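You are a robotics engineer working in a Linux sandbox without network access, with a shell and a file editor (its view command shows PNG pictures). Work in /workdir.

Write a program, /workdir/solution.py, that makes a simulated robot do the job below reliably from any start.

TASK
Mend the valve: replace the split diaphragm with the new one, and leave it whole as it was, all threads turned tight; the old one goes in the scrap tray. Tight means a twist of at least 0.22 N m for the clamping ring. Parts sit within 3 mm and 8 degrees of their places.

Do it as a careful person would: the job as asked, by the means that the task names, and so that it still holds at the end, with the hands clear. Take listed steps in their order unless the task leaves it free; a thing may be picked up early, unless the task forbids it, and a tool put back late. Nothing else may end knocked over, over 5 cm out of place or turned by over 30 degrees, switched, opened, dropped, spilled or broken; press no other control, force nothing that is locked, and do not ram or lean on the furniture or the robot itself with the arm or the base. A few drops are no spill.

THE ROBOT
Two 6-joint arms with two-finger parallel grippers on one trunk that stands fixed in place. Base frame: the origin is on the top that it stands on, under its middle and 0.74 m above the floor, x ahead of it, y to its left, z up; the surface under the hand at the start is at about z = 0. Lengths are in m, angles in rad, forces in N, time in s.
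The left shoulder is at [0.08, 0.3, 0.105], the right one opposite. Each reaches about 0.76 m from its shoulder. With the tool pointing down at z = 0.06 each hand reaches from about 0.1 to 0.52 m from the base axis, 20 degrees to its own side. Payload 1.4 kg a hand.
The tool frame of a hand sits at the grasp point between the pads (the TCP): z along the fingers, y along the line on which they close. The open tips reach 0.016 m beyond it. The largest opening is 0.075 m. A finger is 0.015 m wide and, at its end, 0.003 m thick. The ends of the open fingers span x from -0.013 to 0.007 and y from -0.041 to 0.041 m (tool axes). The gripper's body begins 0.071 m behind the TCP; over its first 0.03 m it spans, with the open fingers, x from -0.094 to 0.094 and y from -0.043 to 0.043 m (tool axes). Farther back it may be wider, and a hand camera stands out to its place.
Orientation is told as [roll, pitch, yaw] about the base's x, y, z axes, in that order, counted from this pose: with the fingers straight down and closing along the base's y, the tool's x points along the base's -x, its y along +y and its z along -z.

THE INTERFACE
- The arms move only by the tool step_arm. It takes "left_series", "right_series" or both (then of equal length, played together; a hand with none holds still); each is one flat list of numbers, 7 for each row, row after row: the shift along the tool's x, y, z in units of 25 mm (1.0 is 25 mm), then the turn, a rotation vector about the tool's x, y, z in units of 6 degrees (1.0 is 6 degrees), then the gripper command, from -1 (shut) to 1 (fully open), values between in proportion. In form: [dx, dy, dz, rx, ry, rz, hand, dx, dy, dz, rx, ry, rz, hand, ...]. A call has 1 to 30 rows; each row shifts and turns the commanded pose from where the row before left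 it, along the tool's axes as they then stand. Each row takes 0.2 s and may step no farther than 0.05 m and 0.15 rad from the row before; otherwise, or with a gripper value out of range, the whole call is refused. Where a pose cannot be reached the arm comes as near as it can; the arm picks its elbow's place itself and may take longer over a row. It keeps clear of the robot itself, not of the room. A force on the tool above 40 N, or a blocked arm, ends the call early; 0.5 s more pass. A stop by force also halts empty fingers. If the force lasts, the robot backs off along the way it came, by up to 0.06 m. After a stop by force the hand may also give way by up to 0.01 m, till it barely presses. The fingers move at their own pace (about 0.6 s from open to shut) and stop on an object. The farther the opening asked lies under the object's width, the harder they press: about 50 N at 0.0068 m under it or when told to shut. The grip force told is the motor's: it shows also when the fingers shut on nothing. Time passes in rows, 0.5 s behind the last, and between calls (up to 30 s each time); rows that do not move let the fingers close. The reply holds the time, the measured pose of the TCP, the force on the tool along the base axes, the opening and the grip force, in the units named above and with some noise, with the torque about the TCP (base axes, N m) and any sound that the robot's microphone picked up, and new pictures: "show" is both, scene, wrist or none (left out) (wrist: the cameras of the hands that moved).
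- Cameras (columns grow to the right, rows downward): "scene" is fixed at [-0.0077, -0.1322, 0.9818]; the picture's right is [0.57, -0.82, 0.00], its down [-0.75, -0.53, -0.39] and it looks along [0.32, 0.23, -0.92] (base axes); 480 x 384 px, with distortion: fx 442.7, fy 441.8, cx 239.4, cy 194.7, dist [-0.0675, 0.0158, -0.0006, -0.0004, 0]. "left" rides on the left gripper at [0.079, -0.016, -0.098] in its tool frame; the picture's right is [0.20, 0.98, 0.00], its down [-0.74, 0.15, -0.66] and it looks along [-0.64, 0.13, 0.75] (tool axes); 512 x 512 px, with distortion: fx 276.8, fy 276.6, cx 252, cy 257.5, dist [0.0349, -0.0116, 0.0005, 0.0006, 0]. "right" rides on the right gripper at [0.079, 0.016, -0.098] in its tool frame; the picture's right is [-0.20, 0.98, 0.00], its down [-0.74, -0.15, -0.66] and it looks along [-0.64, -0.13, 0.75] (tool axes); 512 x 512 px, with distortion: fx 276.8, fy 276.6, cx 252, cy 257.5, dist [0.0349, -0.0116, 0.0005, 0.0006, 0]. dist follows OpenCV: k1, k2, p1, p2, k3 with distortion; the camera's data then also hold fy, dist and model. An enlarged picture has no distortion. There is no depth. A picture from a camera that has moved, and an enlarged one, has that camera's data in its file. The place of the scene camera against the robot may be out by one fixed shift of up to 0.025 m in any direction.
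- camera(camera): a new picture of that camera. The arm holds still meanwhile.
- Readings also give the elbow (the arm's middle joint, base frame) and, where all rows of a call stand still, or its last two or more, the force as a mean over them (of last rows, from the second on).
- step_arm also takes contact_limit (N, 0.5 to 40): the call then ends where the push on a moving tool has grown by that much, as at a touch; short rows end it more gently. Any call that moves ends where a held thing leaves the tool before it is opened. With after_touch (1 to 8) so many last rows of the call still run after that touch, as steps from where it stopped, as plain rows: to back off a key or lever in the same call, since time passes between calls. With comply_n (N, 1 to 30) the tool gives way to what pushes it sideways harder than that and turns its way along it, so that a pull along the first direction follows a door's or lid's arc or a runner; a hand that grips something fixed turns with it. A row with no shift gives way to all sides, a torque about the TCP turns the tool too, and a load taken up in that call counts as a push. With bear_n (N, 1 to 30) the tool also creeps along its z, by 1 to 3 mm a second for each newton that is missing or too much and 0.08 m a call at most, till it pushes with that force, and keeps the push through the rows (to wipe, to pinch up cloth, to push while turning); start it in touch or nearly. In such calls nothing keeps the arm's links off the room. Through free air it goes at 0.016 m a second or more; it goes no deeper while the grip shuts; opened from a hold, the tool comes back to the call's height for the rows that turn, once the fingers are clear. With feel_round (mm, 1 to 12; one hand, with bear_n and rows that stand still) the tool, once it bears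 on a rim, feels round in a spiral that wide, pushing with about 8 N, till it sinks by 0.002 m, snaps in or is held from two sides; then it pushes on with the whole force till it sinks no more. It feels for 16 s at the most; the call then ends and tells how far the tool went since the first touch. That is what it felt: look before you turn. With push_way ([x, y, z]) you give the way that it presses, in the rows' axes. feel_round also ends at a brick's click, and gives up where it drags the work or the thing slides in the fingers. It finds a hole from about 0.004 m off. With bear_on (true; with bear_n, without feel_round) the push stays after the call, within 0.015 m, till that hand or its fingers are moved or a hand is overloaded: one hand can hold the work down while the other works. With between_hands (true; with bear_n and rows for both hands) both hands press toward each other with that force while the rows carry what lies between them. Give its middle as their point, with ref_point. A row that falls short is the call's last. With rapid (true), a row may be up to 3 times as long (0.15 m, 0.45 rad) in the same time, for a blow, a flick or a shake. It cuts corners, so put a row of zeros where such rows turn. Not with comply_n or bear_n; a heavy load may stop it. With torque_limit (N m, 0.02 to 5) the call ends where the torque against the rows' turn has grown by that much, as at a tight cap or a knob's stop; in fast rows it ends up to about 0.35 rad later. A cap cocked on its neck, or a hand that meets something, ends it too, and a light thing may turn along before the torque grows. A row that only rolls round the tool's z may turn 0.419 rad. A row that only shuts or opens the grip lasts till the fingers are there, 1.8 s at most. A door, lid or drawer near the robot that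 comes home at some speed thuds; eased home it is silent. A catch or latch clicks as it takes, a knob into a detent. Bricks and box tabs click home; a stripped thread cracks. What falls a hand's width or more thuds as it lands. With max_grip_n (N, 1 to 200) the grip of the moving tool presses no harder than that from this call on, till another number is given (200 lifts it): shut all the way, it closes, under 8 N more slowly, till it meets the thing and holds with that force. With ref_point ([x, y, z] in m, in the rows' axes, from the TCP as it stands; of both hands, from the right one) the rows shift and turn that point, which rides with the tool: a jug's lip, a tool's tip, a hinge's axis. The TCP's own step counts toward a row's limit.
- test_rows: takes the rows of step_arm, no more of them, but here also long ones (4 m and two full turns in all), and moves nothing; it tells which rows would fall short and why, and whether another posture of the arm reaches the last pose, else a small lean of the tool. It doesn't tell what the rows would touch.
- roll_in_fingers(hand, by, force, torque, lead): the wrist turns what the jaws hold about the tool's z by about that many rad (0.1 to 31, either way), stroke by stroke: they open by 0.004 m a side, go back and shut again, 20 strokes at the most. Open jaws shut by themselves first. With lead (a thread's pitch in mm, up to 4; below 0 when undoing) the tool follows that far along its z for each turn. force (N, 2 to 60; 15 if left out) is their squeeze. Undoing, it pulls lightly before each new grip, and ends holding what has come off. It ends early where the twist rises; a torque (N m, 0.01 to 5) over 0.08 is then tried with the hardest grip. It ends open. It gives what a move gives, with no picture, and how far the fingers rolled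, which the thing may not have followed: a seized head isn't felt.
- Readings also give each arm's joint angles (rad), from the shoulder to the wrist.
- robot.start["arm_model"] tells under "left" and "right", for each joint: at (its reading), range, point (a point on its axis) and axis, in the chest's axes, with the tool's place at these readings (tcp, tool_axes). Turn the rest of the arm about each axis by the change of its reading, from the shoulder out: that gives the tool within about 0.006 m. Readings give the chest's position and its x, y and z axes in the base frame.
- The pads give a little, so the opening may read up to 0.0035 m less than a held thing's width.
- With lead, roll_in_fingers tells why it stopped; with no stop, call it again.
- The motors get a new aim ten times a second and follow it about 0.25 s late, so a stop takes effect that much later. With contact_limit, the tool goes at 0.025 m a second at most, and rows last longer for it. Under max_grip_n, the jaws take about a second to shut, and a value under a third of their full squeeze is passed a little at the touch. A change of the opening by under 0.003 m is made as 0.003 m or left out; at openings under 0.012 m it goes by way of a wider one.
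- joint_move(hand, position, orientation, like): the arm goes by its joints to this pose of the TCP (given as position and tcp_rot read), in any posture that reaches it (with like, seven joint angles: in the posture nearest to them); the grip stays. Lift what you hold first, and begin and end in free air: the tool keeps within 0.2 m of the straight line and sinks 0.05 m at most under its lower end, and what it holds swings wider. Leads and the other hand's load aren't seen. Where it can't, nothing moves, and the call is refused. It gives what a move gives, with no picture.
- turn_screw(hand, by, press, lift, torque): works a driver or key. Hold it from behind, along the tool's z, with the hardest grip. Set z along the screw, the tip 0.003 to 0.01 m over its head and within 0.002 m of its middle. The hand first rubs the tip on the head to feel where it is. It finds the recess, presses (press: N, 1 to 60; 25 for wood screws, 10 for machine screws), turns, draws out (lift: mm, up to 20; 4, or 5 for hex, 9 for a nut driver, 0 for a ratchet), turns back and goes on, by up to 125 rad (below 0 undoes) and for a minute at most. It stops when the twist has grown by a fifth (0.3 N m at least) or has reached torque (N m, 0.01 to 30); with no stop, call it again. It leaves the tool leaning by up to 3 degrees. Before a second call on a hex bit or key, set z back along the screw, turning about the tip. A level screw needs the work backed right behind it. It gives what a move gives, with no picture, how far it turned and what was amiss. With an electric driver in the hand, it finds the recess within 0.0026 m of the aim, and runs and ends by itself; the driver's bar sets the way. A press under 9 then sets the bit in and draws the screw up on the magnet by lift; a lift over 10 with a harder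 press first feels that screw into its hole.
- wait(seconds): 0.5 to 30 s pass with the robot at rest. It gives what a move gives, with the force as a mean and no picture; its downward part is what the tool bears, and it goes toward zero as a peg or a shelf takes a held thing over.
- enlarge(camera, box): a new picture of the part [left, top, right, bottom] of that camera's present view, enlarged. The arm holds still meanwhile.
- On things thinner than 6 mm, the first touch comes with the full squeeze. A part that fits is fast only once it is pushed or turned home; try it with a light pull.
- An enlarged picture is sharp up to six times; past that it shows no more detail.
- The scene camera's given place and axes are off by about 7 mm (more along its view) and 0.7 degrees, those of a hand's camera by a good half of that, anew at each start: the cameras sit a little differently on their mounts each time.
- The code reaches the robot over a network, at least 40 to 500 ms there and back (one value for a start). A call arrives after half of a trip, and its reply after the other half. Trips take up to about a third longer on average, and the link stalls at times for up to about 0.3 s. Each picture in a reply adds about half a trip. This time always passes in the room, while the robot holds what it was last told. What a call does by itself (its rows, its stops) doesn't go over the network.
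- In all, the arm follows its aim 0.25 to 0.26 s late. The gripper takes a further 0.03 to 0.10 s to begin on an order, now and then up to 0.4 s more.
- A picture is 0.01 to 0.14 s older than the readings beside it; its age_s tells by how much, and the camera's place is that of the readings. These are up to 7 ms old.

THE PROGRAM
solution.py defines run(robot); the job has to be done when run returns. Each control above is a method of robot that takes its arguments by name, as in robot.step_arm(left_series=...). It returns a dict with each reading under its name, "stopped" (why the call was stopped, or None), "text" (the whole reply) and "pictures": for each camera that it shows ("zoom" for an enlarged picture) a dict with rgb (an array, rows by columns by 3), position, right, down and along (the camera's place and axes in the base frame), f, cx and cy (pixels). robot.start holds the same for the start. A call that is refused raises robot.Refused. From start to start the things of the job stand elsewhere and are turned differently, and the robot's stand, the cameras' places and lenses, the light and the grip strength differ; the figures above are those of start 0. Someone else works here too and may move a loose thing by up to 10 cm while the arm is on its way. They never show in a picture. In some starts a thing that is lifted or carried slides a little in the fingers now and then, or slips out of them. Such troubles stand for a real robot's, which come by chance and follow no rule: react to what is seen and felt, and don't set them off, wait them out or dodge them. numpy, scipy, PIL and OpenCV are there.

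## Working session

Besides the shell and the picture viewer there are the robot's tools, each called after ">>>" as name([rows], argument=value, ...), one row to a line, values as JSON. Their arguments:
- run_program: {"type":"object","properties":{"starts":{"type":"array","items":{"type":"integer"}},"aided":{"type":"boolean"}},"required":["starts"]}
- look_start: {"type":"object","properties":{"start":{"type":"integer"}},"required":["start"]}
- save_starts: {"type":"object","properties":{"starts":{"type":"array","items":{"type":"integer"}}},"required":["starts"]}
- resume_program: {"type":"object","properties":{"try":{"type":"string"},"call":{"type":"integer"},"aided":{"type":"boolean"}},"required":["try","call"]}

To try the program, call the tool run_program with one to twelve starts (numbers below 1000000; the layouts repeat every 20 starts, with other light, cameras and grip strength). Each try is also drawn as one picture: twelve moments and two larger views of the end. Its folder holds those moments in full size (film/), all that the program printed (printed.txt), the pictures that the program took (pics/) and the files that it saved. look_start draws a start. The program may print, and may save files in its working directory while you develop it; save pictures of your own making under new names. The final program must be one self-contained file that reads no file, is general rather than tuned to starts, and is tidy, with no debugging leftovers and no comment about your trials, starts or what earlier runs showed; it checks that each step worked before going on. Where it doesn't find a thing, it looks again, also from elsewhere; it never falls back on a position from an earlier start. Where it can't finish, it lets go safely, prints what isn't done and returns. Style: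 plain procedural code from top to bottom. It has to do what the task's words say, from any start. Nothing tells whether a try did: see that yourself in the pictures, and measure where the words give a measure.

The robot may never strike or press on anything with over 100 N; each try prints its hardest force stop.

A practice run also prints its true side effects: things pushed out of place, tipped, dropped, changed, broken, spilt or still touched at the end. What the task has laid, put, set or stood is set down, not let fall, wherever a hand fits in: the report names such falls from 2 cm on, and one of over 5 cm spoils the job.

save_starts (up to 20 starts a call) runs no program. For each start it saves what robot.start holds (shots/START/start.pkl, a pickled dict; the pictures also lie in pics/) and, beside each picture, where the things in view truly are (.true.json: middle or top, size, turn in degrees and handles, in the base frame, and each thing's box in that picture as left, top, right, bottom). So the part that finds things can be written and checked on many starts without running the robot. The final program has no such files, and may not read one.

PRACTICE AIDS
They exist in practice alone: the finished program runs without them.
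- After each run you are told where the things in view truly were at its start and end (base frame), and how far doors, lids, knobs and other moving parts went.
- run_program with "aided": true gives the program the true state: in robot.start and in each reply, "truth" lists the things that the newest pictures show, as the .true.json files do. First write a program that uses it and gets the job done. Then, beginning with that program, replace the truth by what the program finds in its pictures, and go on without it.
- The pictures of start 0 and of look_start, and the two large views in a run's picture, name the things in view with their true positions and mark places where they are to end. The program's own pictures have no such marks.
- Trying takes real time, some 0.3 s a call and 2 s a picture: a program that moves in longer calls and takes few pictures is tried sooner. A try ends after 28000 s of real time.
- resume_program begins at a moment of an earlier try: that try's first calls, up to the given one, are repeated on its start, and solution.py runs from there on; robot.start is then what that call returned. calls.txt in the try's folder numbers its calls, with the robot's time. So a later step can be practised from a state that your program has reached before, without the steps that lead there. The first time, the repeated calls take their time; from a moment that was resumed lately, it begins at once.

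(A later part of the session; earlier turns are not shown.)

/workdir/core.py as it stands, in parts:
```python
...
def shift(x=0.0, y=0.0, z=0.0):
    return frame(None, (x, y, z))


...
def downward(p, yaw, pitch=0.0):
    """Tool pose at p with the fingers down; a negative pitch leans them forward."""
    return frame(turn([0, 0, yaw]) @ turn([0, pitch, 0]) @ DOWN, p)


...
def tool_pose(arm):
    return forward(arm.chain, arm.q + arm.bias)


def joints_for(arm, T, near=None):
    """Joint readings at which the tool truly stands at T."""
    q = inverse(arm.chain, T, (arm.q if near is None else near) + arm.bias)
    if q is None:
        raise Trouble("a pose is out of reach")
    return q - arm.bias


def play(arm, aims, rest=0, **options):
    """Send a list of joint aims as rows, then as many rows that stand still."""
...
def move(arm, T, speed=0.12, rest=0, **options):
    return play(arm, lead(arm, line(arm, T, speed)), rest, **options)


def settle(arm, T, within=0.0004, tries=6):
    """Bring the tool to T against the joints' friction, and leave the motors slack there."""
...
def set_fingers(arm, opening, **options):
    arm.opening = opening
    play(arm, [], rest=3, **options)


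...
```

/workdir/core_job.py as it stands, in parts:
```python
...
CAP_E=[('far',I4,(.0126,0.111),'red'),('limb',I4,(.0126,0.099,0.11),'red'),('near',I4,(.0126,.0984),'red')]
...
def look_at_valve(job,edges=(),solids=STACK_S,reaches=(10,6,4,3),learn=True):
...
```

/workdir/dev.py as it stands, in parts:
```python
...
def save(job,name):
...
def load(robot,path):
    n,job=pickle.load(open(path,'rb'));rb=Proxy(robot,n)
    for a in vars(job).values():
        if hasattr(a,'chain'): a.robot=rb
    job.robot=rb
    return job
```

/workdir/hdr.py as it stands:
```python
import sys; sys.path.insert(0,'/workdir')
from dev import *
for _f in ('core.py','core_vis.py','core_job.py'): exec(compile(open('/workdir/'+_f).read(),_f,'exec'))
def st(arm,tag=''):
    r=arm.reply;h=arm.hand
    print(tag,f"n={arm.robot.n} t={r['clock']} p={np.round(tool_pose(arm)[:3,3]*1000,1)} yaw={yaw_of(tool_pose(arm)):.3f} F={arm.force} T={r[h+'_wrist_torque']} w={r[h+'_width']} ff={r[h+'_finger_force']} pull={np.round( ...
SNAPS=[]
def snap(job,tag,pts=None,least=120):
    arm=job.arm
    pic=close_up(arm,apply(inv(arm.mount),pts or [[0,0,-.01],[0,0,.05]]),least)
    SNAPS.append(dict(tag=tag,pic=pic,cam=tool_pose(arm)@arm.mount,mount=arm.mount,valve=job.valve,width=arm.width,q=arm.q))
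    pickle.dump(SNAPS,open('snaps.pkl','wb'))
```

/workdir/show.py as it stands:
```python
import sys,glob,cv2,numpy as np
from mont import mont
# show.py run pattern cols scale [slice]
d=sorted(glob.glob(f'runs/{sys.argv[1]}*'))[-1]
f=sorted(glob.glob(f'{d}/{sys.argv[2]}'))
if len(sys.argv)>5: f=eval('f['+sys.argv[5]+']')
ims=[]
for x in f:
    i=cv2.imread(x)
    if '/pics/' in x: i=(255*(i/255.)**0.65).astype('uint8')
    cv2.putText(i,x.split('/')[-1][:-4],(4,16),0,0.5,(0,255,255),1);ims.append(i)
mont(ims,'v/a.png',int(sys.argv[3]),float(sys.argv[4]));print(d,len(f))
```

View /workdir/start0/pics/000_scene.png

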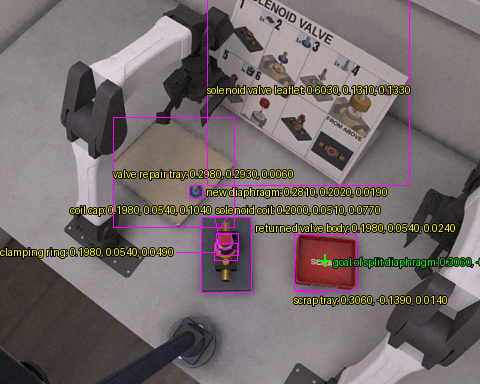

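```bash
cd /workdir && ls runs runs/009_start0 runs/009_start0/pics; cat runs/009_start0/printed.txt | cut -c1-260; cat vis.py | tail -40; cat bundle.py; cat mont.py
```

```text
runs:
002_start0
003_start0
004_start0
005_start0
006_start0
007_start0
008_start0
009_start0

runs/009_start0:
calls.txt
film
film.png
one.pkl
pics
printed.txt
snaps.pkl
solution.py

runs/009_start0/pics:
070_zoom.json
070_zoom.png
074_zoom.json
074_zoom.png
079_zoom.json
079_zoom.png
084_zoom.json
084_zoom.png
088_zoom.json
088_zoom.png
091_zoom.json
091_zoom.png
092_zoom.json
092_zoom.png
grip n=54 t=88.3 p=[211.3  60.3 116.4] yaw=-0.999 F=[-0.82  1.06  0.06] T=[0.0, -0.05, 0.01] w=0.0251 ff=22.9 pull=[-1.  4. -4. -2.  3.  1.]
turn n=56 t=90.0 p=[212.   60.  116.3] yaw=-0.935 F=[ 1.29 -0.22  0.63] T=[-0.02, 0.04, -0.2] w=0.0251 ff=22.8 pull=[-10.  -1.   4.  -4.  -4.  38.]
turn n=57 t=91.6 p=[211.6  61.  116.2] yaw=-0.774 F=[ 1.1  -2.03  1.79] T=[0.0, -0.01, -0.13] w=0.0251 ff=21.7 pull=[ -4. -11.  11.   0.  -3.  33.]
turn n=59 t=94.0 p=[211.7  61.3 116.1] yaw=-0.631 F=[ 2.13 -2.01  1.63] T=[0.0, 0.0, -0.3] w=0.0247 ff=24.9 pull=[ -6. -11.  11.  13.  -1.  38.]
turn n=60 t=95.6 p=[212.6  61.  116.1] yaw=-0.500 F=[ 2.06 -1.93  1.17] T=[-0.04, -0.02, -0.39] w=0.0247 ff=25.2 pull=[ -7. -17.  18.  11.  -6.  56.]
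turn n=61 t=97.1 p=[211.7  61.  115.6] yaw=-0.341 F=[ 1.04 -1.71  1.61] T=[-0.02, -0.03, -0.26] w=0.0247 ff=25.4 pull=[ -8. -14.  13.   5.  -6.  46.]
turn n=63 t=99.0 p=[210.6  61.6 115.5] yaw=-0.188 F=[ 1.4  -1.85  0.85] T=[-0.01, 0.0, -0.27] w=0.0251 ff=26.0 pull=[ -9. -14.  12.  12.  -5.  43.]
turn n=64 t=100.6 p=[210.8  61.4 115.2] yaw=-0.026 F=[ 1.27 -1.97  1.1 ] T=[0.01, -0.03, -0.18] w=0.0251 ff=26.5 pull=[ -6. -16.  13.   4.  -0.  33.]
turn n=65 t=102.1 p=[211.6  61.4 115.4] yaw=0.118 F=[ 1.36 -1.49  0.58] T=[0.0, 0.04, -0.28] w=0.0247 ff=25.0 pull=[ -9. -14.  13.   7.  -4.  37.]
turn n=67 t=104.0 p=[210.1  61.4 115.1] yaw=0.247 F=[ 1.36 -1.8   0.2 ] T=[0.0, -0.02, -0.41] w=0.0247 ff=25.0 pull=[-11. -16.  13.  15.  -5.  55.]
turn n=68 t=105.5 p=[211.3  61.8 114.9] yaw=0.415 F=[ 2.43 -1.56  0.52] T=[-0.04, 0.0, -0.23] w=0.0247 ff=25.0 pull=[-10. -18.  16.  12. -13.  38.]
turn n=69 t=107.1 p=[210.7  61.5 114.7] yaw=0.558 F=[ 1.36 -1.97  0.49] T=[-0.01, -0.02, -0.3] w=0.0251 ff=26.4 pull=[-11. -17.  14.  15. -13.  44.]
open n=71 t=109.0 p=[211.3  63.  114.9] yaw=0.597 F=[ 0.58 -1.56  0.37] T=[0.03, 0.0, -0.01] w=0.0361 ff=0.0 pull=[ -5. -11.   8.  11. -12.  11.]
  look 1.0 0.27 surprise [-0.1 -0.6  0.9 -4.6 -0.6 -5.1] tool in valve [ -1.3  -1.2 115.5]
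CHECKPOINT one call 73
    d,st=pick(s,resp,reach*0.6)
    return P[ok],u[ok],n[ok],d[ok],st[ok],idx[ok]
def fit(pics,T,edges,solids,sig,reaches=(12,8,5,3,3),blocked=None,pivot=(0,0,0)):
    T0=T.copy();x=np.zeros(6);pivot=np.array(pivot,float)
    def at(x): return T0@frame(None,pivot+x[:3])@frame(turn(x[3:]))@frame(None,-pivot)
    W0=np.diag(1/np.array(sig,float)**2)
    for reach in reaches:
        T=at(x);Js=[];ds=[];ws=[]
        for pic in pics:
            P,u,n,d,st,idx=matches(pic,T,edges,solids,reach,blocked)
            Js.append(np.stack([((pixels(pic,apply(at(x+e*1e-5),P))-u)*n).sum(1)/1e-5 for e in np.eye(6)],1));ds.append(d);ws.append(np.minimum(st/0.08,1))
        J,d,w0=np.vstack(Js),np.concatenate(ds),np.concatenate(ws)
        dx=np.zeros(6)
        for c in np.geomspace(reach,max(0.7,reach/6),6):
            w=w0/(1+((d-J@dx)/c)**2)**2
            H=J.T@(J*w[:,None])+W0
            dx=np.linalg.solve(H,J.T@(w*d)-W0@x)
        x=x+dx
    res=d-J@dx;good=(np.abs(res)<1.5)&(w0>0)
    return at(x),good.mean() if len(d) else 0,np.sqrt(np.mean(res[good]**2)),np.sqrt(np.diag(inv(H)))
def draw(pic,T,edges,solids,blocked=None,scale=2,im=None,reach=4):
    if im is None:
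        im=(255*np.clip(balanced(pic)*0.62,0,1)**0.8)[...,::-1].astype(np.uint8)
        im=cv2.resize(im,None,fx=scale,fy=scale,interpolation=cv2.INTER_CUBIC)
    P,u,n,d,st,idx=matches(pic,T,edges,solids,reach,blocked)
    for a,b,c,e in zip(u,n,d,st):
        f=lambda p:tuple(np.int32(((p+.5)*scale-.5)*16))
        cv2.circle(im,f(a),16,(0,255,0) if e>0 and abs(c)<1.5 else (0,0,255),-1,cv2.LINE_AA,4)
    return im
RZ=lambda a:frame(turn([0,0,a]))
def valve_model(p):
    PX=[frame(turn([0,s*np.pi/2,0]),[0,0,p['pz']]) for s in(1,-1)]
    edges=[('side',RZ(k*np.pi/2),((p['hx'],p['hy']) if k%2==0 else (p['hy'],p['hx']))+(p['z0'],p['z1']),'dark') for k in range(4)]
    edges+=[('limb',F,(p['pr'],0.052,0.063),'brass') for F in PX]
    edges+=[('rim',frame(None,[sx*p['sx'],sy*p['sy'],0]),(p['sr'],p['sz']),'dark') for sx in(1,-1) for sy in (1,-1)]
    solids=[('cyl',F,(p['pr'],0,0.068)) for F in PX]+[('box',RZ(a),([.035,-.022,0],[.045,.022,p['sz']-.002])) for a in(0,np.pi)]
    edges+=[('far',I4,(p['cr'],0.111),'red'),('limb',I4,(p['cr'],0.099,0.11),'red'),('near',I4,(p['cr'],p['cz']),'red'),('near',I4,(p['rr'],p['rz']),'brass'),('limb',I4,(p['rr'],.041,.057),'brass'),('rim',I4,(p['wr'],p['wz']),'light')]
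    solids+=[('cyl',I4,(p['cr'],.097,.111)),('cyl',I4,(.019,.059,.0955)),('cyl',I4,(p['rr'],.039,.059)),('box',I4,([-.01,0,.06],[.01,.027,.09]))]
    return edges,solids
P0=dict(hx=.085,hy=.055,z0=0.0,z1=.008,pz=.022,pr=.0105,sx=.04,sy=.0165,sz=.038,sr=.0014,cr=.0127,cz=.097,rr=.0247,rz=.039,wr=.017,wz=.096)
from vis import *
from scipy.spatial import cKDTree
def dist(pic,T,edges,obs,idx):
    P,Tn,N,ch,k=contours(edges,inv(T)[:3,3],gap=0.0007)
    X=apply(T,P);u=pixels(pic,X);t=pixels(pic,X+1e-4*Tn@T[:3,:3].T)-u;t/=np.linalg.norm(t,axis=1,keepdims=True)+1e-12
    n=np.c_[-t[:,1],t[:,0]];n*=np.sign(((pixels(pic,X+1e-4*N@T[:3,:3].T)-u)*n).sum(1))[:,None]
    _,j=cKDTree(np.c_[u,k*1000.]).query(np.c_[obs,idx*1000.])
    return ((obs-u[j])*n[j]).sum(1)
def bundle(views,p,free,reaches=(8,6,4,3,3),psig=0.003,verbose=True):
    """views: dicts pic,T,model(p)->(edges,solids),blocked, sig"""
    p=dict(p);p0=dict(p)
    for reach in reaches:
        Js=[];ds=[];ws=[];n=len(free)+6*len(views);stat={}
        for vi,v in enumerate(views):
            e,s=v['model'](p)
            P,u,nn,d,st,idx=matches(v['pic'],v['T'],e,s,reach,v.get('blocked'))
            ok=st>0;obs=(u+d[:,None]*nn)[ok];idx=idx[ok]
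            r0=dist(v['pic'],v['T'],e,obs,idx);J=np.zeros((len(r0),n))
            for a,k in enumerate(free):
                q=dict(p);q[k]+=1e-5;e2=v['model'](q)[0]
                J[:,a]=np.clip((r0-dist(v['pic'],v['T'],e2,obs,idx))/1e-5,-2e4,2e4)
            for a in range(6):
                x=np.eye(6)[a]*1e-5
                J[:,len(free)+6*vi+a]=np.clip((r0-dist(v['pic'],v['T']@frame(turn(x[3:]),x[:3]),e,obs,idx))/1e-5,-2e4,2e4)
            Js.append(J);ds.append(r0);ws.append(np.minimum(st[ok]/.08,1))
        J,d,w0=np.vstack(Js),np.concatenate(ds),np.concatenate(ws)
        W0=np.diag(np.r_[[1/psig**2]*len(free),np.concatenate([1/np.array(v.get('sig',[.01]*3+[.1]*3))**2 for v in views])]);dx=np.zeros(n)
        for c in np.geomspace(reach,max(.8,reach/4),6):
            w=w0/(1+((d-J@dx)/c)**2)**2;H=J.T@(J*w[:,None])+W0
            dx=np.linalg.solve(H,J.T@(w*d))
        for a,k in enumerate(free): p[k]+=dx[a]
        for vi,v in enumerate(views):
            x=dx[len(free)+6*vi:][:6];v['T']=v['T']@frame(turn(x[3:]),x[:3])
        res=d-J@dx
    sd=np.sqrt(np.diag(inv(H)))
    if verbose: print('inl',(np.abs(res)<1.5).mean(),'med',np.median(np.abs(res)),{k:(round(p[k]*1000,2),round(sd[a]*1000,2)) for a,k in enumerate(free)})
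    return p
import sys, cv2, numpy as np
def mont(files,out,cols=3,scale=1.0):
    ims=[cv2.imread(f) if isinstance(f,str) else f for f in files]
    ims=[cv2.resize(i,None,fx=scale,fy=scale,interpolation=cv2.INTER_CUBIC if scale>1 else cv2.INTER_AREA) for i in ims]
    h=max(i.shape[0] for i in ims); w=max(i.shape[1] for i in ims)
    rows=(len(ims)+cols-1)//cols
    M=np.zeros((rows*h,cols*w,3),np.uint8)
    for k,i in enumerate(ims):
        M[k//cols*h:k//cols*h+i.shape[0],k%cols*w:k%cols*w+i.shape[1]]=i
    cv2.imwrite(out,M)
if __name__=='__main__':
    mont(sys.argv[4:],sys.argv[1],int(sys.argv[2]),float(sys.argv[3]))
```

```bash
cd /workdir && cat hdr.py > solution.py && cat >> solution.py <<'EOF'
def run(robot):
    job=load(robot,'/workdir/runs/008_start0/atcap.pkl');arm=job.arm
    V=job.valve[:3,3].copy()
    at=lambda z,y:downward(V+[0,0,z],y)@shift(-.001)
    move(arm,at(.112,-1.0),speed=.01);settle(arm,at(.112,-1.0));st(arm,'low');snap(job,'low')
    set_fingers(arm,0,max_grip_n=200);play(arm,[],rest=5);st(arm,'grip');snap(job,'grip')
    for k,y in enumerate(np.arange(-.9,0.61,.15)):
        move(arm,at(.112,y),rest=2);st(arm,'turn')
        if k%3==1: snap(job,'t')
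    set_fingers(arm,.036);st(arm,'open');snap(job,'open')
    look_at_valve(job,CAP_E,learn=False)
    save(job,'one')
EOF
```

```text
(no output)
```

>>> resume_program(try="008_start0", call=52, aided=true)

```text
start 0: the program ran to its end; ended at 120 s after 29 calls; force stops 0; side effects: none; picture: runs/010_start0/film.png
truly, at the start (base frame, m): returned valve body middle [0.198, 0.054, 0.024], turned -145.0 degrees; new diaphragm middle [0.281, 0.202, 0.019], turned 41.0 degrees; solenoid coil middle [0.2, 0.051, 0.077], turned -145.0 degrees; clamping ring middle [0.198, 0.054, 0.049], turned -145.0 degrees; coil cap middle [0.198, 0.054, 0.104], turned -145.0 degrees; scrap tray top [0.306, -0.139, 0.004], turned -61.0 degrees; valve repair tray middle [0.298, 0.293, 0.006], turned -94.0 degrees; scrap tray middle [0.306, -0.139, 0.014], turned -61.0 degrees; solenoid valve leaflet middle [0.603, 0.131, 0.133], turned -94.0 degrees
truly, at the end (base frame, m): returned valve body middle [0.198, 0.054, 0.024], turned -145.0 degrees; new diaphragm middle [0.281, 0.202, 0.019], turned 41.0 degrees; solenoid coil middle [0.2, 0.051, 0.077], turned -145.0 degrees; clamping ring middle [0.198, 0.054, 0.049], turned -145.0 degrees; coil cap middle [0.198, 0.054, 0.104], turned -144.0 degrees; scrap tray top [0.306, -0.139, 0.004], turned -61.0 degrees; scrap tray middle [0.306, -0.139, 0.014], turned -61.0 degrees; valve repair tray middle [0.298, 0.293, 0.006], turned -94.0 degrees; solenoid valve leaflet middle [0.603, 0.131, 0.133], turned -94.0 degrees
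low n=59 t=95.7 p=[211.4  60.1 111.9] yaw=-0.999 F=[-0.3 -0.5 -0.5] T=[-0.01, 0.02, 0.01] w=0.0399 ff=0.0 pull=[ 0. -3. -7.  3. -2. -1.]
grip n=62 t=99.3 p=[211.2  59.9 111.9] yaw=-0.999 F=[ 0.01 -0.27  0.23] T=[0.04, -0.04, -0.01] w=0.0251 ff=49.9 pull=[ 0. -3. -7.  3.  0. -0.]
turn n=64 t=101.0 p=[212.   60.3 111.9] yaw=-0.968 F=[-0.1   0.64 -0.4 ] T=[0.01, 0.09, -0.51] w=0.0251 ff=50.3 pull=[-12.   2. -14.   7.  -0.  69.]
turn n=65 t=102.6 p=[211.5  61.1 111.8] yaw=-0.788 F=[ 1.29 -1.81  1.85] T=[-0.01, 0.02, -0.26] w=0.0247 ff=49.4 pull=[ -6. -13.  12.  -4.  -4.  45.]
turn n=67 t=104.5 p=[212.1  60.8 111.7] yaw=-0.666 F=[ 1.49 -2.16  1.54] T=[0.05, 0.0, -0.49] w=0.0243 ff=50.3 pull=[-10. -15.  15.   7.  -3.  69.]
turn n=68 t=106.0 p=[211.5  61.3 111.7] yaw=-0.516 F=[ 1.69 -1.73  0.77] T=[-0.06, 0.04, -0.49] w=0.0243 ff=49.8 pull=[-12. -14.  13.  12.  -8.  67.]
turn n=69 t=107.6 p=[210.6  61.6 111.5] yaw=-0.369 F=[ 1.13 -1.32  1.09] T=[-0.02, 0.02, -0.5] w=0.0243 ff=49.7 pull=[-12. -20.  19.   5.  -5.  70.]
turn n=71 t=109.5 p=[210.7  61.3 111.2] yaw=-0.219 F=[ 1.17 -2.01  1.04] T=[0.03, -0.06, -0.6] w=0.0247 ff=50.0 pull=[-11. -12.   9.   3.  -2.  71.]
turn n=72 t=111.1 p=[210.6  61.5 111. ] yaw=-0.048 F=[ 1.44 -1.49  0.69] T=[-0.02, 0.01, -0.32] w=0.0247 ff=49.9 pull=[-10. -18.  15.  10.  -2.  51.]
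turn n=73 t=112.6 p=[211.3  61.2 110.8] yaw=0.095 F=[ 1.71 -1.41  0.55] T=[0.01, 0.0, -0.42] w=0.0243 ff=49.7 pull=[-11. -17.  13.   8.  -9.  58.]
turn n=75 t=114.5 p=[211.5  61.7 110.7] yaw=0.235 F=[ 1.42 -1.47  0.61] T=[-0.05, -0.04, -0.54] w=0.0243 ff=49.9 pull=[ -9. -17.  12.  19.  -9.  70.]
turn n=76 t=116.1 p=[210.3  61.3 110.6] yaw=0.396 F=[ 1.16 -2.2   0.57] T=[0.1, 0.0, -0.44] w=0.0243 ff=50.0 pull=[ -9. -17.  12.  17.  -4.  58.]
turn n=77 t=117.7 p=[210.2  61.3 110.7] yaw=0.529 F=[ 1.81 -2.13  0.42] T=[0.08, -0.01, -0.61] w=0.0247 ff=50.4 pull=[-10. -18.  13.  20.  -4.  74.]
open n=79 t=119.6 p=[210.8  62.1 110.9] yaw=0.595 F=[ 0.68 -1.44  0.24] T=[0.01, -0.02, -0.04] w=0.0357 ff=0.1 pull=[ -5. -17.  13.   7.  -4.  14.]
  look 1.0 0.3 surprise [-0.1 -0.6  0.9 -5.4 -1.2 -4.2] tool in valve [ -0.3  -0.7 111.6]
CHECKPOINT one call 81
```

```bash
cd /workdir && python show.py 010 'pics/*zoom.png' 3 0.9; for r in runs/00[2-8]*; do echo $r $(ls $r/pics/*.png | wc -l) $(ls $r/pics/*.png | xargs -n1 basename | tr '\n' ' '); done
```

```text
runs/010_start0 8
runs/002_start0 10 000_left.png 000_right.png 000_scene.png 001_zoom.png 002_zoom.png 003_zoom.png 004_zoom.png 005_zoom.png 006_zoom.png 007_zoom.png
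runs/003_start0 13 000_left.png 000_right.png 000_scene.png 004_left.png 004_scene.png 006_left.png 006_scene.png 008_left.png 008_scene.png 052_left.png 053_zoom.png 054_left.png 055_zoom.png
runs/004_start0 3 000_left.png 000_right.png 000_scene.png
runs/005_start0 39 000_left.png 000_right.png 000_scene.png 008_left.png 009_zoom.png 015_left.png 016_zoom.png 022_left.png 023_zoom.png 029_left.png 030_zoom.png 036_left.png 037_zoom.png 043_left.png 044_zoom.png 050_left.png 051_zoom.png 057_left.png 058_zoom.png 064_left.png 065_zoom.png 071_left.png 072_zoom.png 078_left.png 079_zoom.png 085_left.png 086_zoom.png 092_left.png 093_zoom.png 099_left.png 100_zoom.png 105_right.png 106_zoom.png 107_right.png 109_zoom.png 111_right.png 112_zoom.png 115_right.png 116_zoom.png
runs/006_start0 16 000_left.png 000_right.png 000_scene.png 003_zoom.png 006_zoom.png 008_zoom.png 010_zoom.png 012_zoom.png 014_zoom.png 015_zoom.png 022_left.png 023_zoom.png 026_left.png 027_zoom.png 029_left.png 030_zoom.png
runs/007_start0 5 000_left.png 000_right.png 000_scene.png 001_zoom.png 005_zoom.png
runs/008_start0 13 000_left.png 000_right.png 000_scene.png 001_zoom.png 005_zoom.png 012_zoom.png 017_zoom.png 026_zoom.png 035_zoom.png 047_zoom.png 057_zoom.png 067_zoom.png 070_zoom.png
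```

View /workdir/v/a.png

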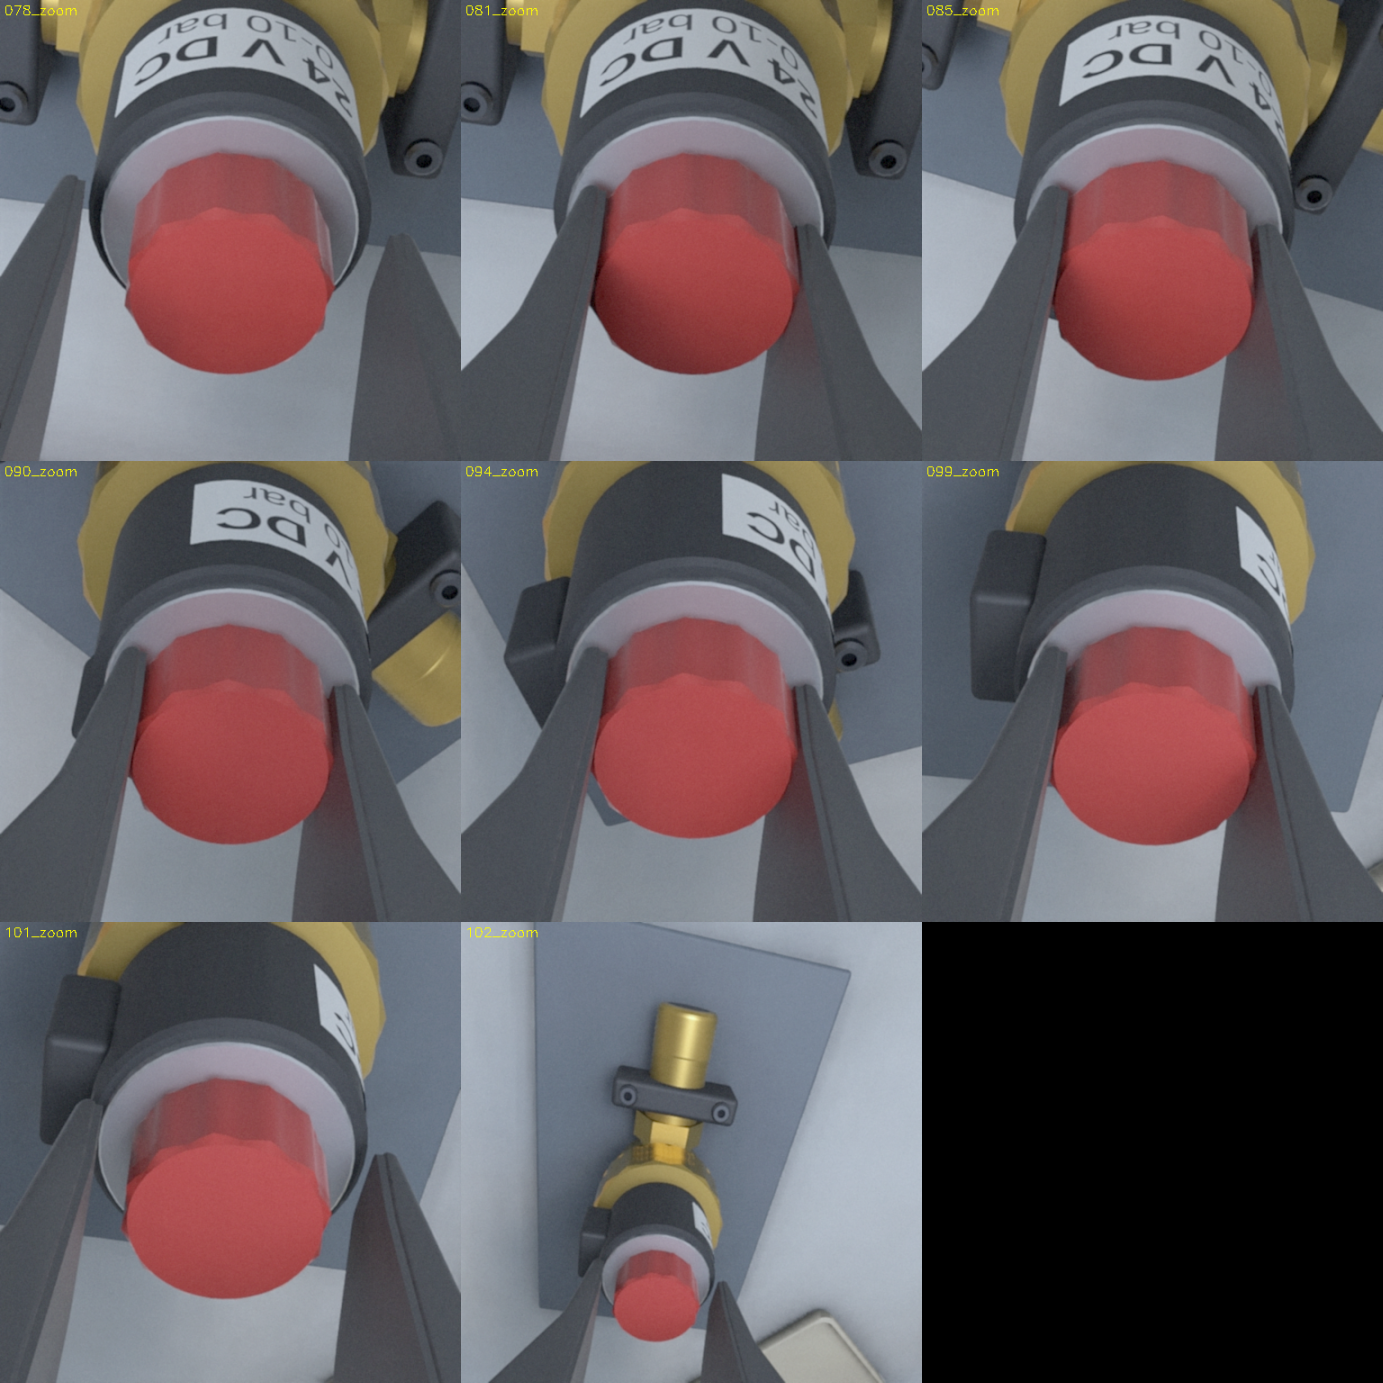

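```bash
cd /workdir && python show.py 002 'pics/*zoom.png' 3 1.0
```

```text
runs/002_start0 7
```

View /workdir/v/a.png

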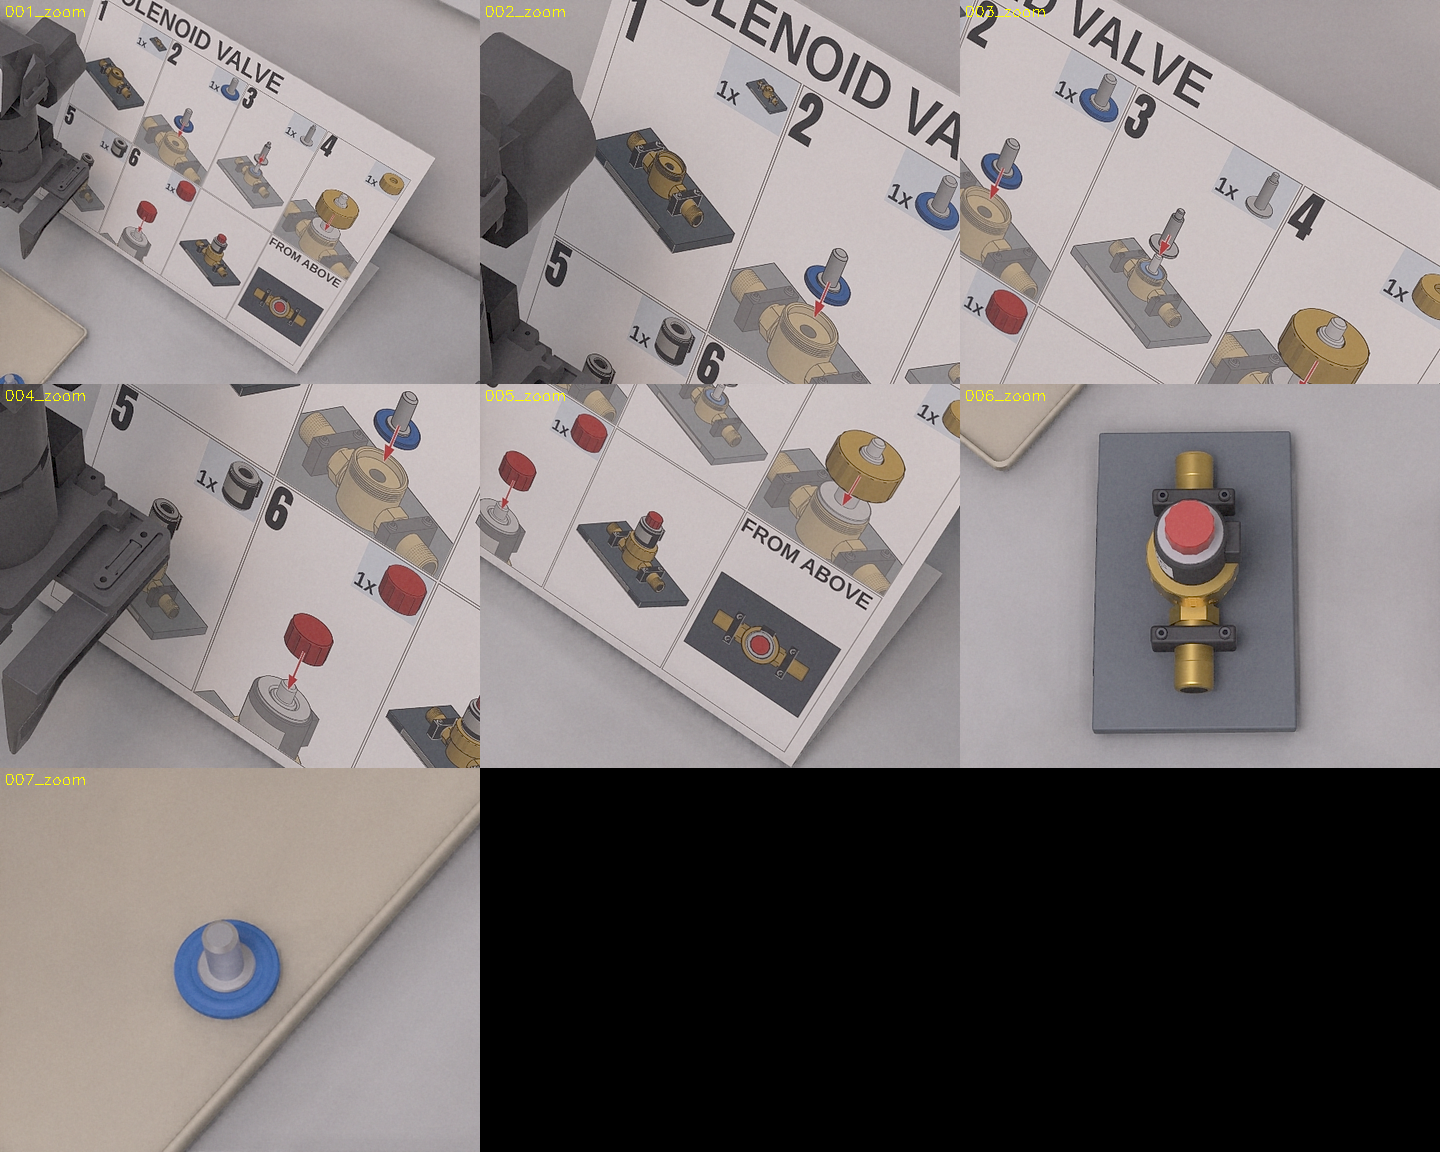

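```bash
cd /workdir && cat hdr.py > solution.py && cat >> solution.py <<'EOF'
def run(robot):
    job=load(robot,'/workdir/runs/008_start0/atcap.pkl');arm=job.arm
    V=job.valve[:3,3].copy()
    at=lambda z,y:downward(V+[0,0,z],y)@shift(-.001)
    move(arm,at(.114,-1.0),speed=.01);settle(arm,at(.114,-1.0));st(arm,'low');snap(job,'low')
    set_fingers(arm,0,max_grip_n=200);play(arm,[],rest=5);st(arm,'grip');snap(job,'grip')
    z0=.114
    for k in range(14):
        z=z0+.003*(k+1)
        play(arm,[joints_for(arm,at(z,-1.0))],rest=3);st(arm,'pull %.3f'%z)
        if k%2==1: snap(job,'t')
    look_at_valve(job,learn=False)
    save(job,'one')
EOF
```

```text
(no output)
```

>>> resume_program(try="008_start0", call=52, aided=true)

```text
start 0: the program ran to its end; ended at 126 s after 34 calls; force stops 0; side effects: sv cap is still touched; picture: runs/011_start0/film.png
truly, at the start (base frame, m): returned valve body middle [0.198, 0.054, 0.024], turned -145.0 degrees; new diaphragm middle [0.281, 0.202, 0.019], turned 41.0 degrees; solenoid coil middle [0.2, 0.051, 0.077], turned -145.0 degrees; clamping ring middle [0.198, 0.054, 0.049], turned -145.0 degrees; coil cap middle [0.198, 0.054, 0.104], turned -145.0 degrees; scrap tray top [0.306, -0.139, 0.004], turned -61.0 degrees; valve repair tray middle [0.298, 0.293, 0.006], turned -94.0 degrees; scrap tray middle [0.306, -0.139, 0.014], turned -61.0 degrees; solenoid valve leaflet middle [0.603, 0.131, 0.133], turned -94.0 degrees
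truly, at the end (base frame, m): returned valve body middle [0.198, 0.054, 0.024], turned -145.0 degrees; new diaphragm middle [0.281, 0.202, 0.019], turned 41.0 degrees; core tube middle [0.198, 0.054, 0.077], turned -145.0 degrees; solenoid coil middle [0.2, 0.051, 0.077], turned -145.0 degrees; clamping ring middle [0.198, 0.054, 0.049], turned -145.0 degrees; coil cap middle [0.198, 0.055, 0.142], turned -145.0 degrees; scrap tray top [0.306, -0.139, 0.004], turned -61.0 degrees; scrap tray middle [0.306, -0.139, 0.014], turned -61.0 degrees; valve repair tray middle [0.298, 0.293, 0.006], turned -94.0 degrees; solenoid valve leaflet middle [0.603, 0.131, 0.133], turned -94.0 degrees
0.1 pull=[ 1.  5. -7.  4. -0. -2.]
grip n=63 t=100.8 p=[211.1  60.2 113.6] yaw=-0.999 F=[ 0.02  0.08 -0.27] T=[0.03, -0.03, 0.0] w=0.0251 ff=49.9 pull=[ 1.  4. -7.  4.  1. -4.]
pull 0.117 n=65 t=102.7 p=[210.8  60.7 113.9] yaw=-1.000 F=[-0.26  0.23 -2.61] T=[0.0, -0.05, 0.02] w=0.0251 ff=49.9 pull=[  1.  -0. -14.  10.   1.   0.]
pull 0.120 n=66 t=104.3 p=[210.6  60.9 114. ] yaw=-1.001 F=[-0.88  1.59 -5.13] T=[0.01, 0.02, 0.02] w=0.0251 ff=49.7 pull=[  0.   1. -26.  22.   1.   1.]
pull 0.123 n=68 t=106.2 p=[210.5  61.  114.1] yaw=-1.001 F=[-1.03  1.93 -7.29] T=[-0.03, -0.01, -0.04] w=0.0251 ff=49.8 pull=[  1.  -1. -36.  31.   2.   1.]
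pull 0.126 n=69 t=107.7 p=[210.6  61.  114.2] yaw=-1.001 F=[-1.6   2.53 -8.51] T=[-0.11, -0.1, -0.01] w=0.0251 ff=50.0 pull=[  0.  -4. -45.  40.   1.   1.]
    [71 step_arm] {'heard': 'pop'}
pull 0.129 n=71 t=109.6 p=[210.4  61.7 124.2] yaw=-1.001 F=[-0.84  0.59 -0.91] T=[-0.02, -0.03, -0.03] w=0.0251 ff=50.1 pull=[  1.  -4. -17.   8.   1.   2.]
pull 0.132 n=72 t=111.1 p=[210.1  61.9 127.9] yaw=-1.001 F=[-0.64  1.01 -1.04] T=[-0.05, -0.03, -0.02] w=0.0251 ff=49.5 pull=[  1.  -3. -16.   5.   1.   1.]
pull 0.135 n=74 t=113.0 p=[210.2  61.6 131.2] yaw=-1.001 F=[-0.57  0.97 -1.41] T=[-0.05, -0.01, 0.03] w=0.0251 ff=49.9 pull=[  0.  -3. -14.   5.   1.   1.]
pull 0.138 n=75 t=114.6 p=[210.7  61.9 133.7] yaw=-0.999 F=[-0.73  0.8  -1.16] T=[-0.03, 0.0, 0.0] w=0.0251 ff=50.3 pull=[  2.  -3. -17.   7.   1.   1.]
pull 0.141 n=77 t=116.5 p=[210.7  62.  137. ] yaw=-0.999 F=[-0.46  0.89 -0.88] T=[-0.02, -0.02, 0.0] w=0.0251 ff=50.0 pull=[  3.  -2. -17.   6.   1.   1.]
pull 0.144 n=78 t=118.0 p=[210.8  62.5 139.6] yaw=-0.999 F=[-0.66  0.96 -1.19] T=[-0.04, -0.01, 0.02] w=0.0251 ff=50.1 pull=[  4.  -1. -20.   8.   1.   2.]
pull 0.147 n=80 t=119.9 p=[210.5  62.  141.9] yaw=-0.999 F=[-0.42  1.1  -1.15] T=[-0.02, -0.02, 0.01] w=0.0251 ff=50.4 pull=[  2.  -1. -22.  11.   1.   1.]
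pull 0.150 n=81 t=121.4 p=[210.4  62.2 145.9] yaw=-1.001 F=[-0.5   1.05 -1.14] T=[-0.03, 0.0, 0.0] w=0.0251 ff=50.1 pull=[  2.   1. -21.   9.   1.   2.]
pull 0.153 n=83 t=123.3 p=[210.7  62.1 148.8] yaw=-1.001 F=[-0.65  1.13 -1.38] T=[-0.02, -0.03, -0.04] w=0.0251 ff=50.0 pull=[  2.   3. -22.  11.   1.   3.]
pull 0.156 n=84 t=124.9 p=[210.7  61.9 152.8] yaw=-1.001 F=[-0.93  0.89 -1.43] T=[0.0, 0.01, 0.0] w=0.0251 ff=49.5 pull=[  2.   3. -19.   9.   1.   3.]
  look 0.95 0.23 surprise [-0.2 -0.7 -0.3 -1.7  0.3  1.6] tool in valve [ -0.1  -0.6 152.2]
CHECKPOINT one call 86
```

```bash
cd /workdir && python show.py 011 'pics/*zoom.png' 3 0.9 '-6:'; python - <<'EOF'
import json,glob
f=sorted(glob.glob('/workdir/runs/011_start0/pics/*.json'))
print(f[-3:])
EOF
ls runs/011_start0
```

```text
runs/011_start0 6
['/workdir/runs/011_start0/pics/104_zoom.json', '/workdir/runs/011_start0/pics/107_zoom.json', '/workdir/runs/011_start0/pics/108_zoom.json']
calls.txt
film
film.png
one.pkl
pics
printed.txt
snaps.pkl
solution.py
```

View /workdir/v/a.png

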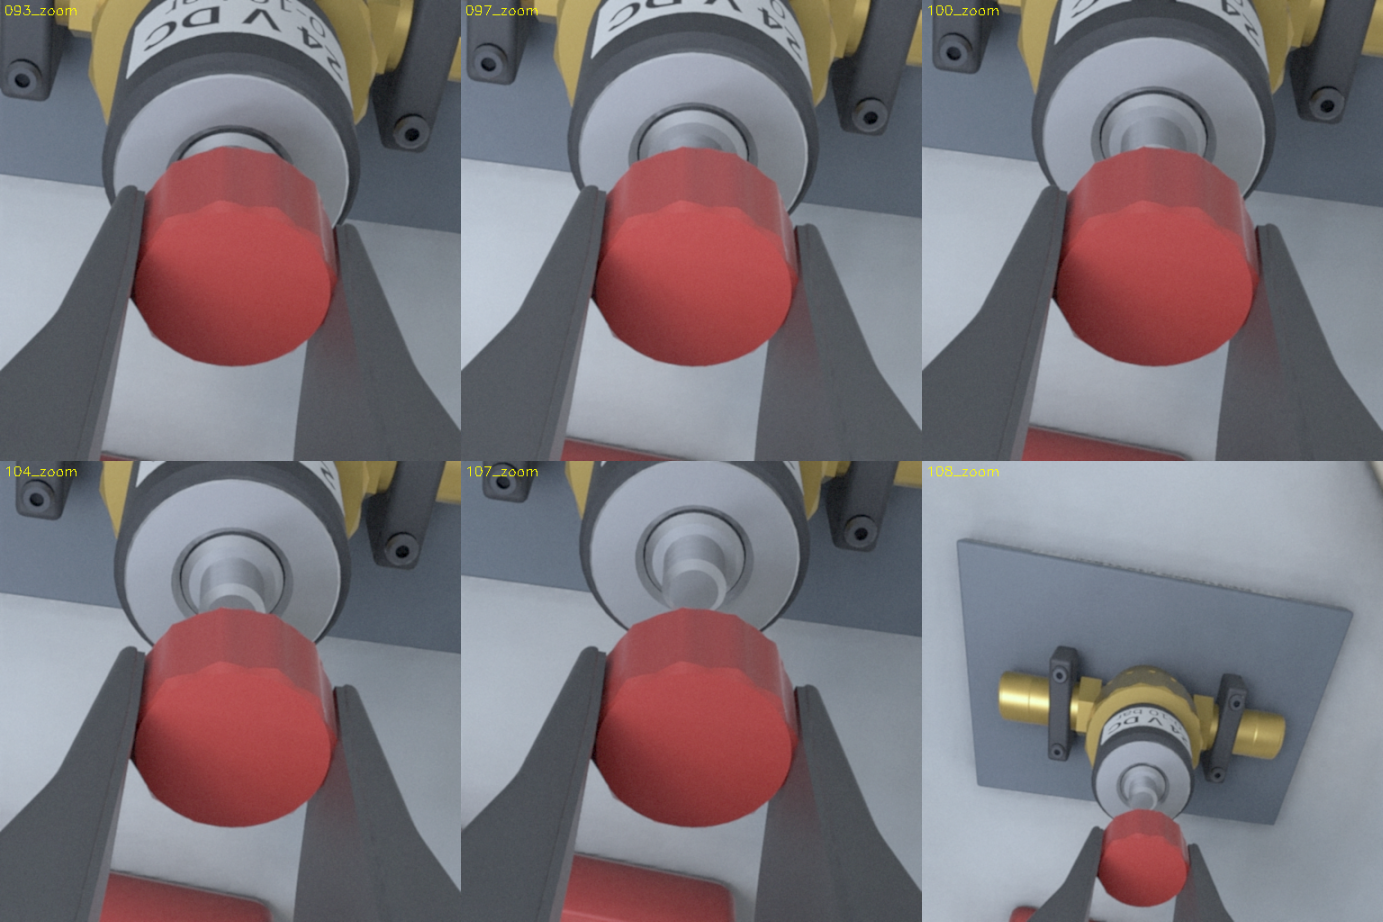

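```bash
cd /workdir && cat >> hdr.py <<'EOF'
LOG=[]
_play=play
def play(arm,aims,rest=0,**o):
    r=_play(arm,aims,rest,**o)
    LOG.append(dict(q=arm.q.copy(),aim=arm.aim.copy(),F=arm.force.copy(),T=np.array(arm.reply[arm.hand+'_wrist_torque']),t=arm.reply['clock'],rest=rest))
    pickle.dump((arm.chain,LOG),open('log.pkl','wb'))
    return r
def truth(arm,name):
    for t in arm.reply.get('truth',[]):
        if t['name']==name: return t
def tr(job,*names):
    r=job.arm.robot.camera(camera='scene')
    for t in r.get('truth',[]):
        if any(n in t['name'] for n in names): print('   T',t['name'],t['centre'],t['size'],t['yaw'],t.get('tilt'))
def az(p): return np.arctan2(p[1]-.3,p[0]-.06)
def over(p,z,yaw=None): return downward([p[0],p[1],z],az(p) if yaw is None else yaw)@shift(-.001)
def set_down(arm,T,tag):
    move(arm,shift(z=.012)@T,speed=.06,rest=2)
    for d in (0.004,.008,.012):
        move(arm,shift(z=-d)@T,speed=.015,rest=3);st(arm,tag+' down')
        if tool_pose(arm)[2,3]-(T[2,3]-d)>.002: break
    play(arm,[arm.q+.3*(arm.aim-arm.q)],rest=1)
EOF
cat hdr.py > solution.py && cat >> solution.py <<'EOF'
def run(robot):
    job=load(robot,'/workdir/runs/011_start0/one.pkl');arm=job.arm
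    V=job.valve[:3,3].copy()
    print(robot.start.keys())
    p=[.26,.38]
    move(arm,over(p,.15),speed=.15);arm.bias=job.bias
    set_down(arm,over(p,.114-.097+.005),'cap')
    snap(job,'cap set');set_fingers(arm,.04);snap(job,'cap open')
    move(arm,over(p,.07),speed=.06,rest=3);snap(job,'cap parked',[[0,0,0],[0,0,.08]]);tr(job,'cap')
    move(arm,over(p,.14));arm.opening=.055
    move(arm,over(V,.14),speed=.15,rest=3)
    look_at_valve(job);snap(job,'coil top',[[0,0,0],[0,0,.1]])
    yaw=-np.radians(145)+np.pi/2
    move(arm,over(V,.118,yaw),speed=.03);settle(arm,over(V,.118,yaw));look_at_valve(job);snap(job,'coil',[[0,0,-.01],[0,0,.07]])
    move(arm,over(V,.085,yaw),speed=.015);settle(arm,over(V,.085,yaw));st(arm,'at coil');snap(job,'coil')
    set_fingers(arm,0,max_grip_n=30);play(arm,[],rest=5);st(arm,'grip');snap(job,'coil grip')
    for z in (.1,.115,.13,.145,.16):
        move(arm,over(V,z,yaw),speed=.02,rest=3);st(arm,'lift')
    look_at_valve(job,learn=False);snap(job,'coil lifted',[[0,0,-.02],[0,0,.12]]);tr(job,'coil','tube','ring')
    p=[.36,.38]
    move(arm,over(p,.15),speed=.15);arm.bias=job.bias
    set_down(arm,over(p,.085-.059+.005),'coil')
    set_fingers(arm,.055);snap(job,'coil open')
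    move(arm,over(p,.08),speed=.06,rest=3);snap(job,'coil parked',[[0,0,0],[0,0,.09]]);tr(job,'coil')
    move(arm,over(p,.14));arm.opening=.065
    move(arm,over(V,.14),speed=.15,rest=3)
    look_at_valve(job);snap(job,'ring top',[[0,0,0],[0,0,.12]])
    save(job,'ring')
EOF
```

```text
(no output)
```

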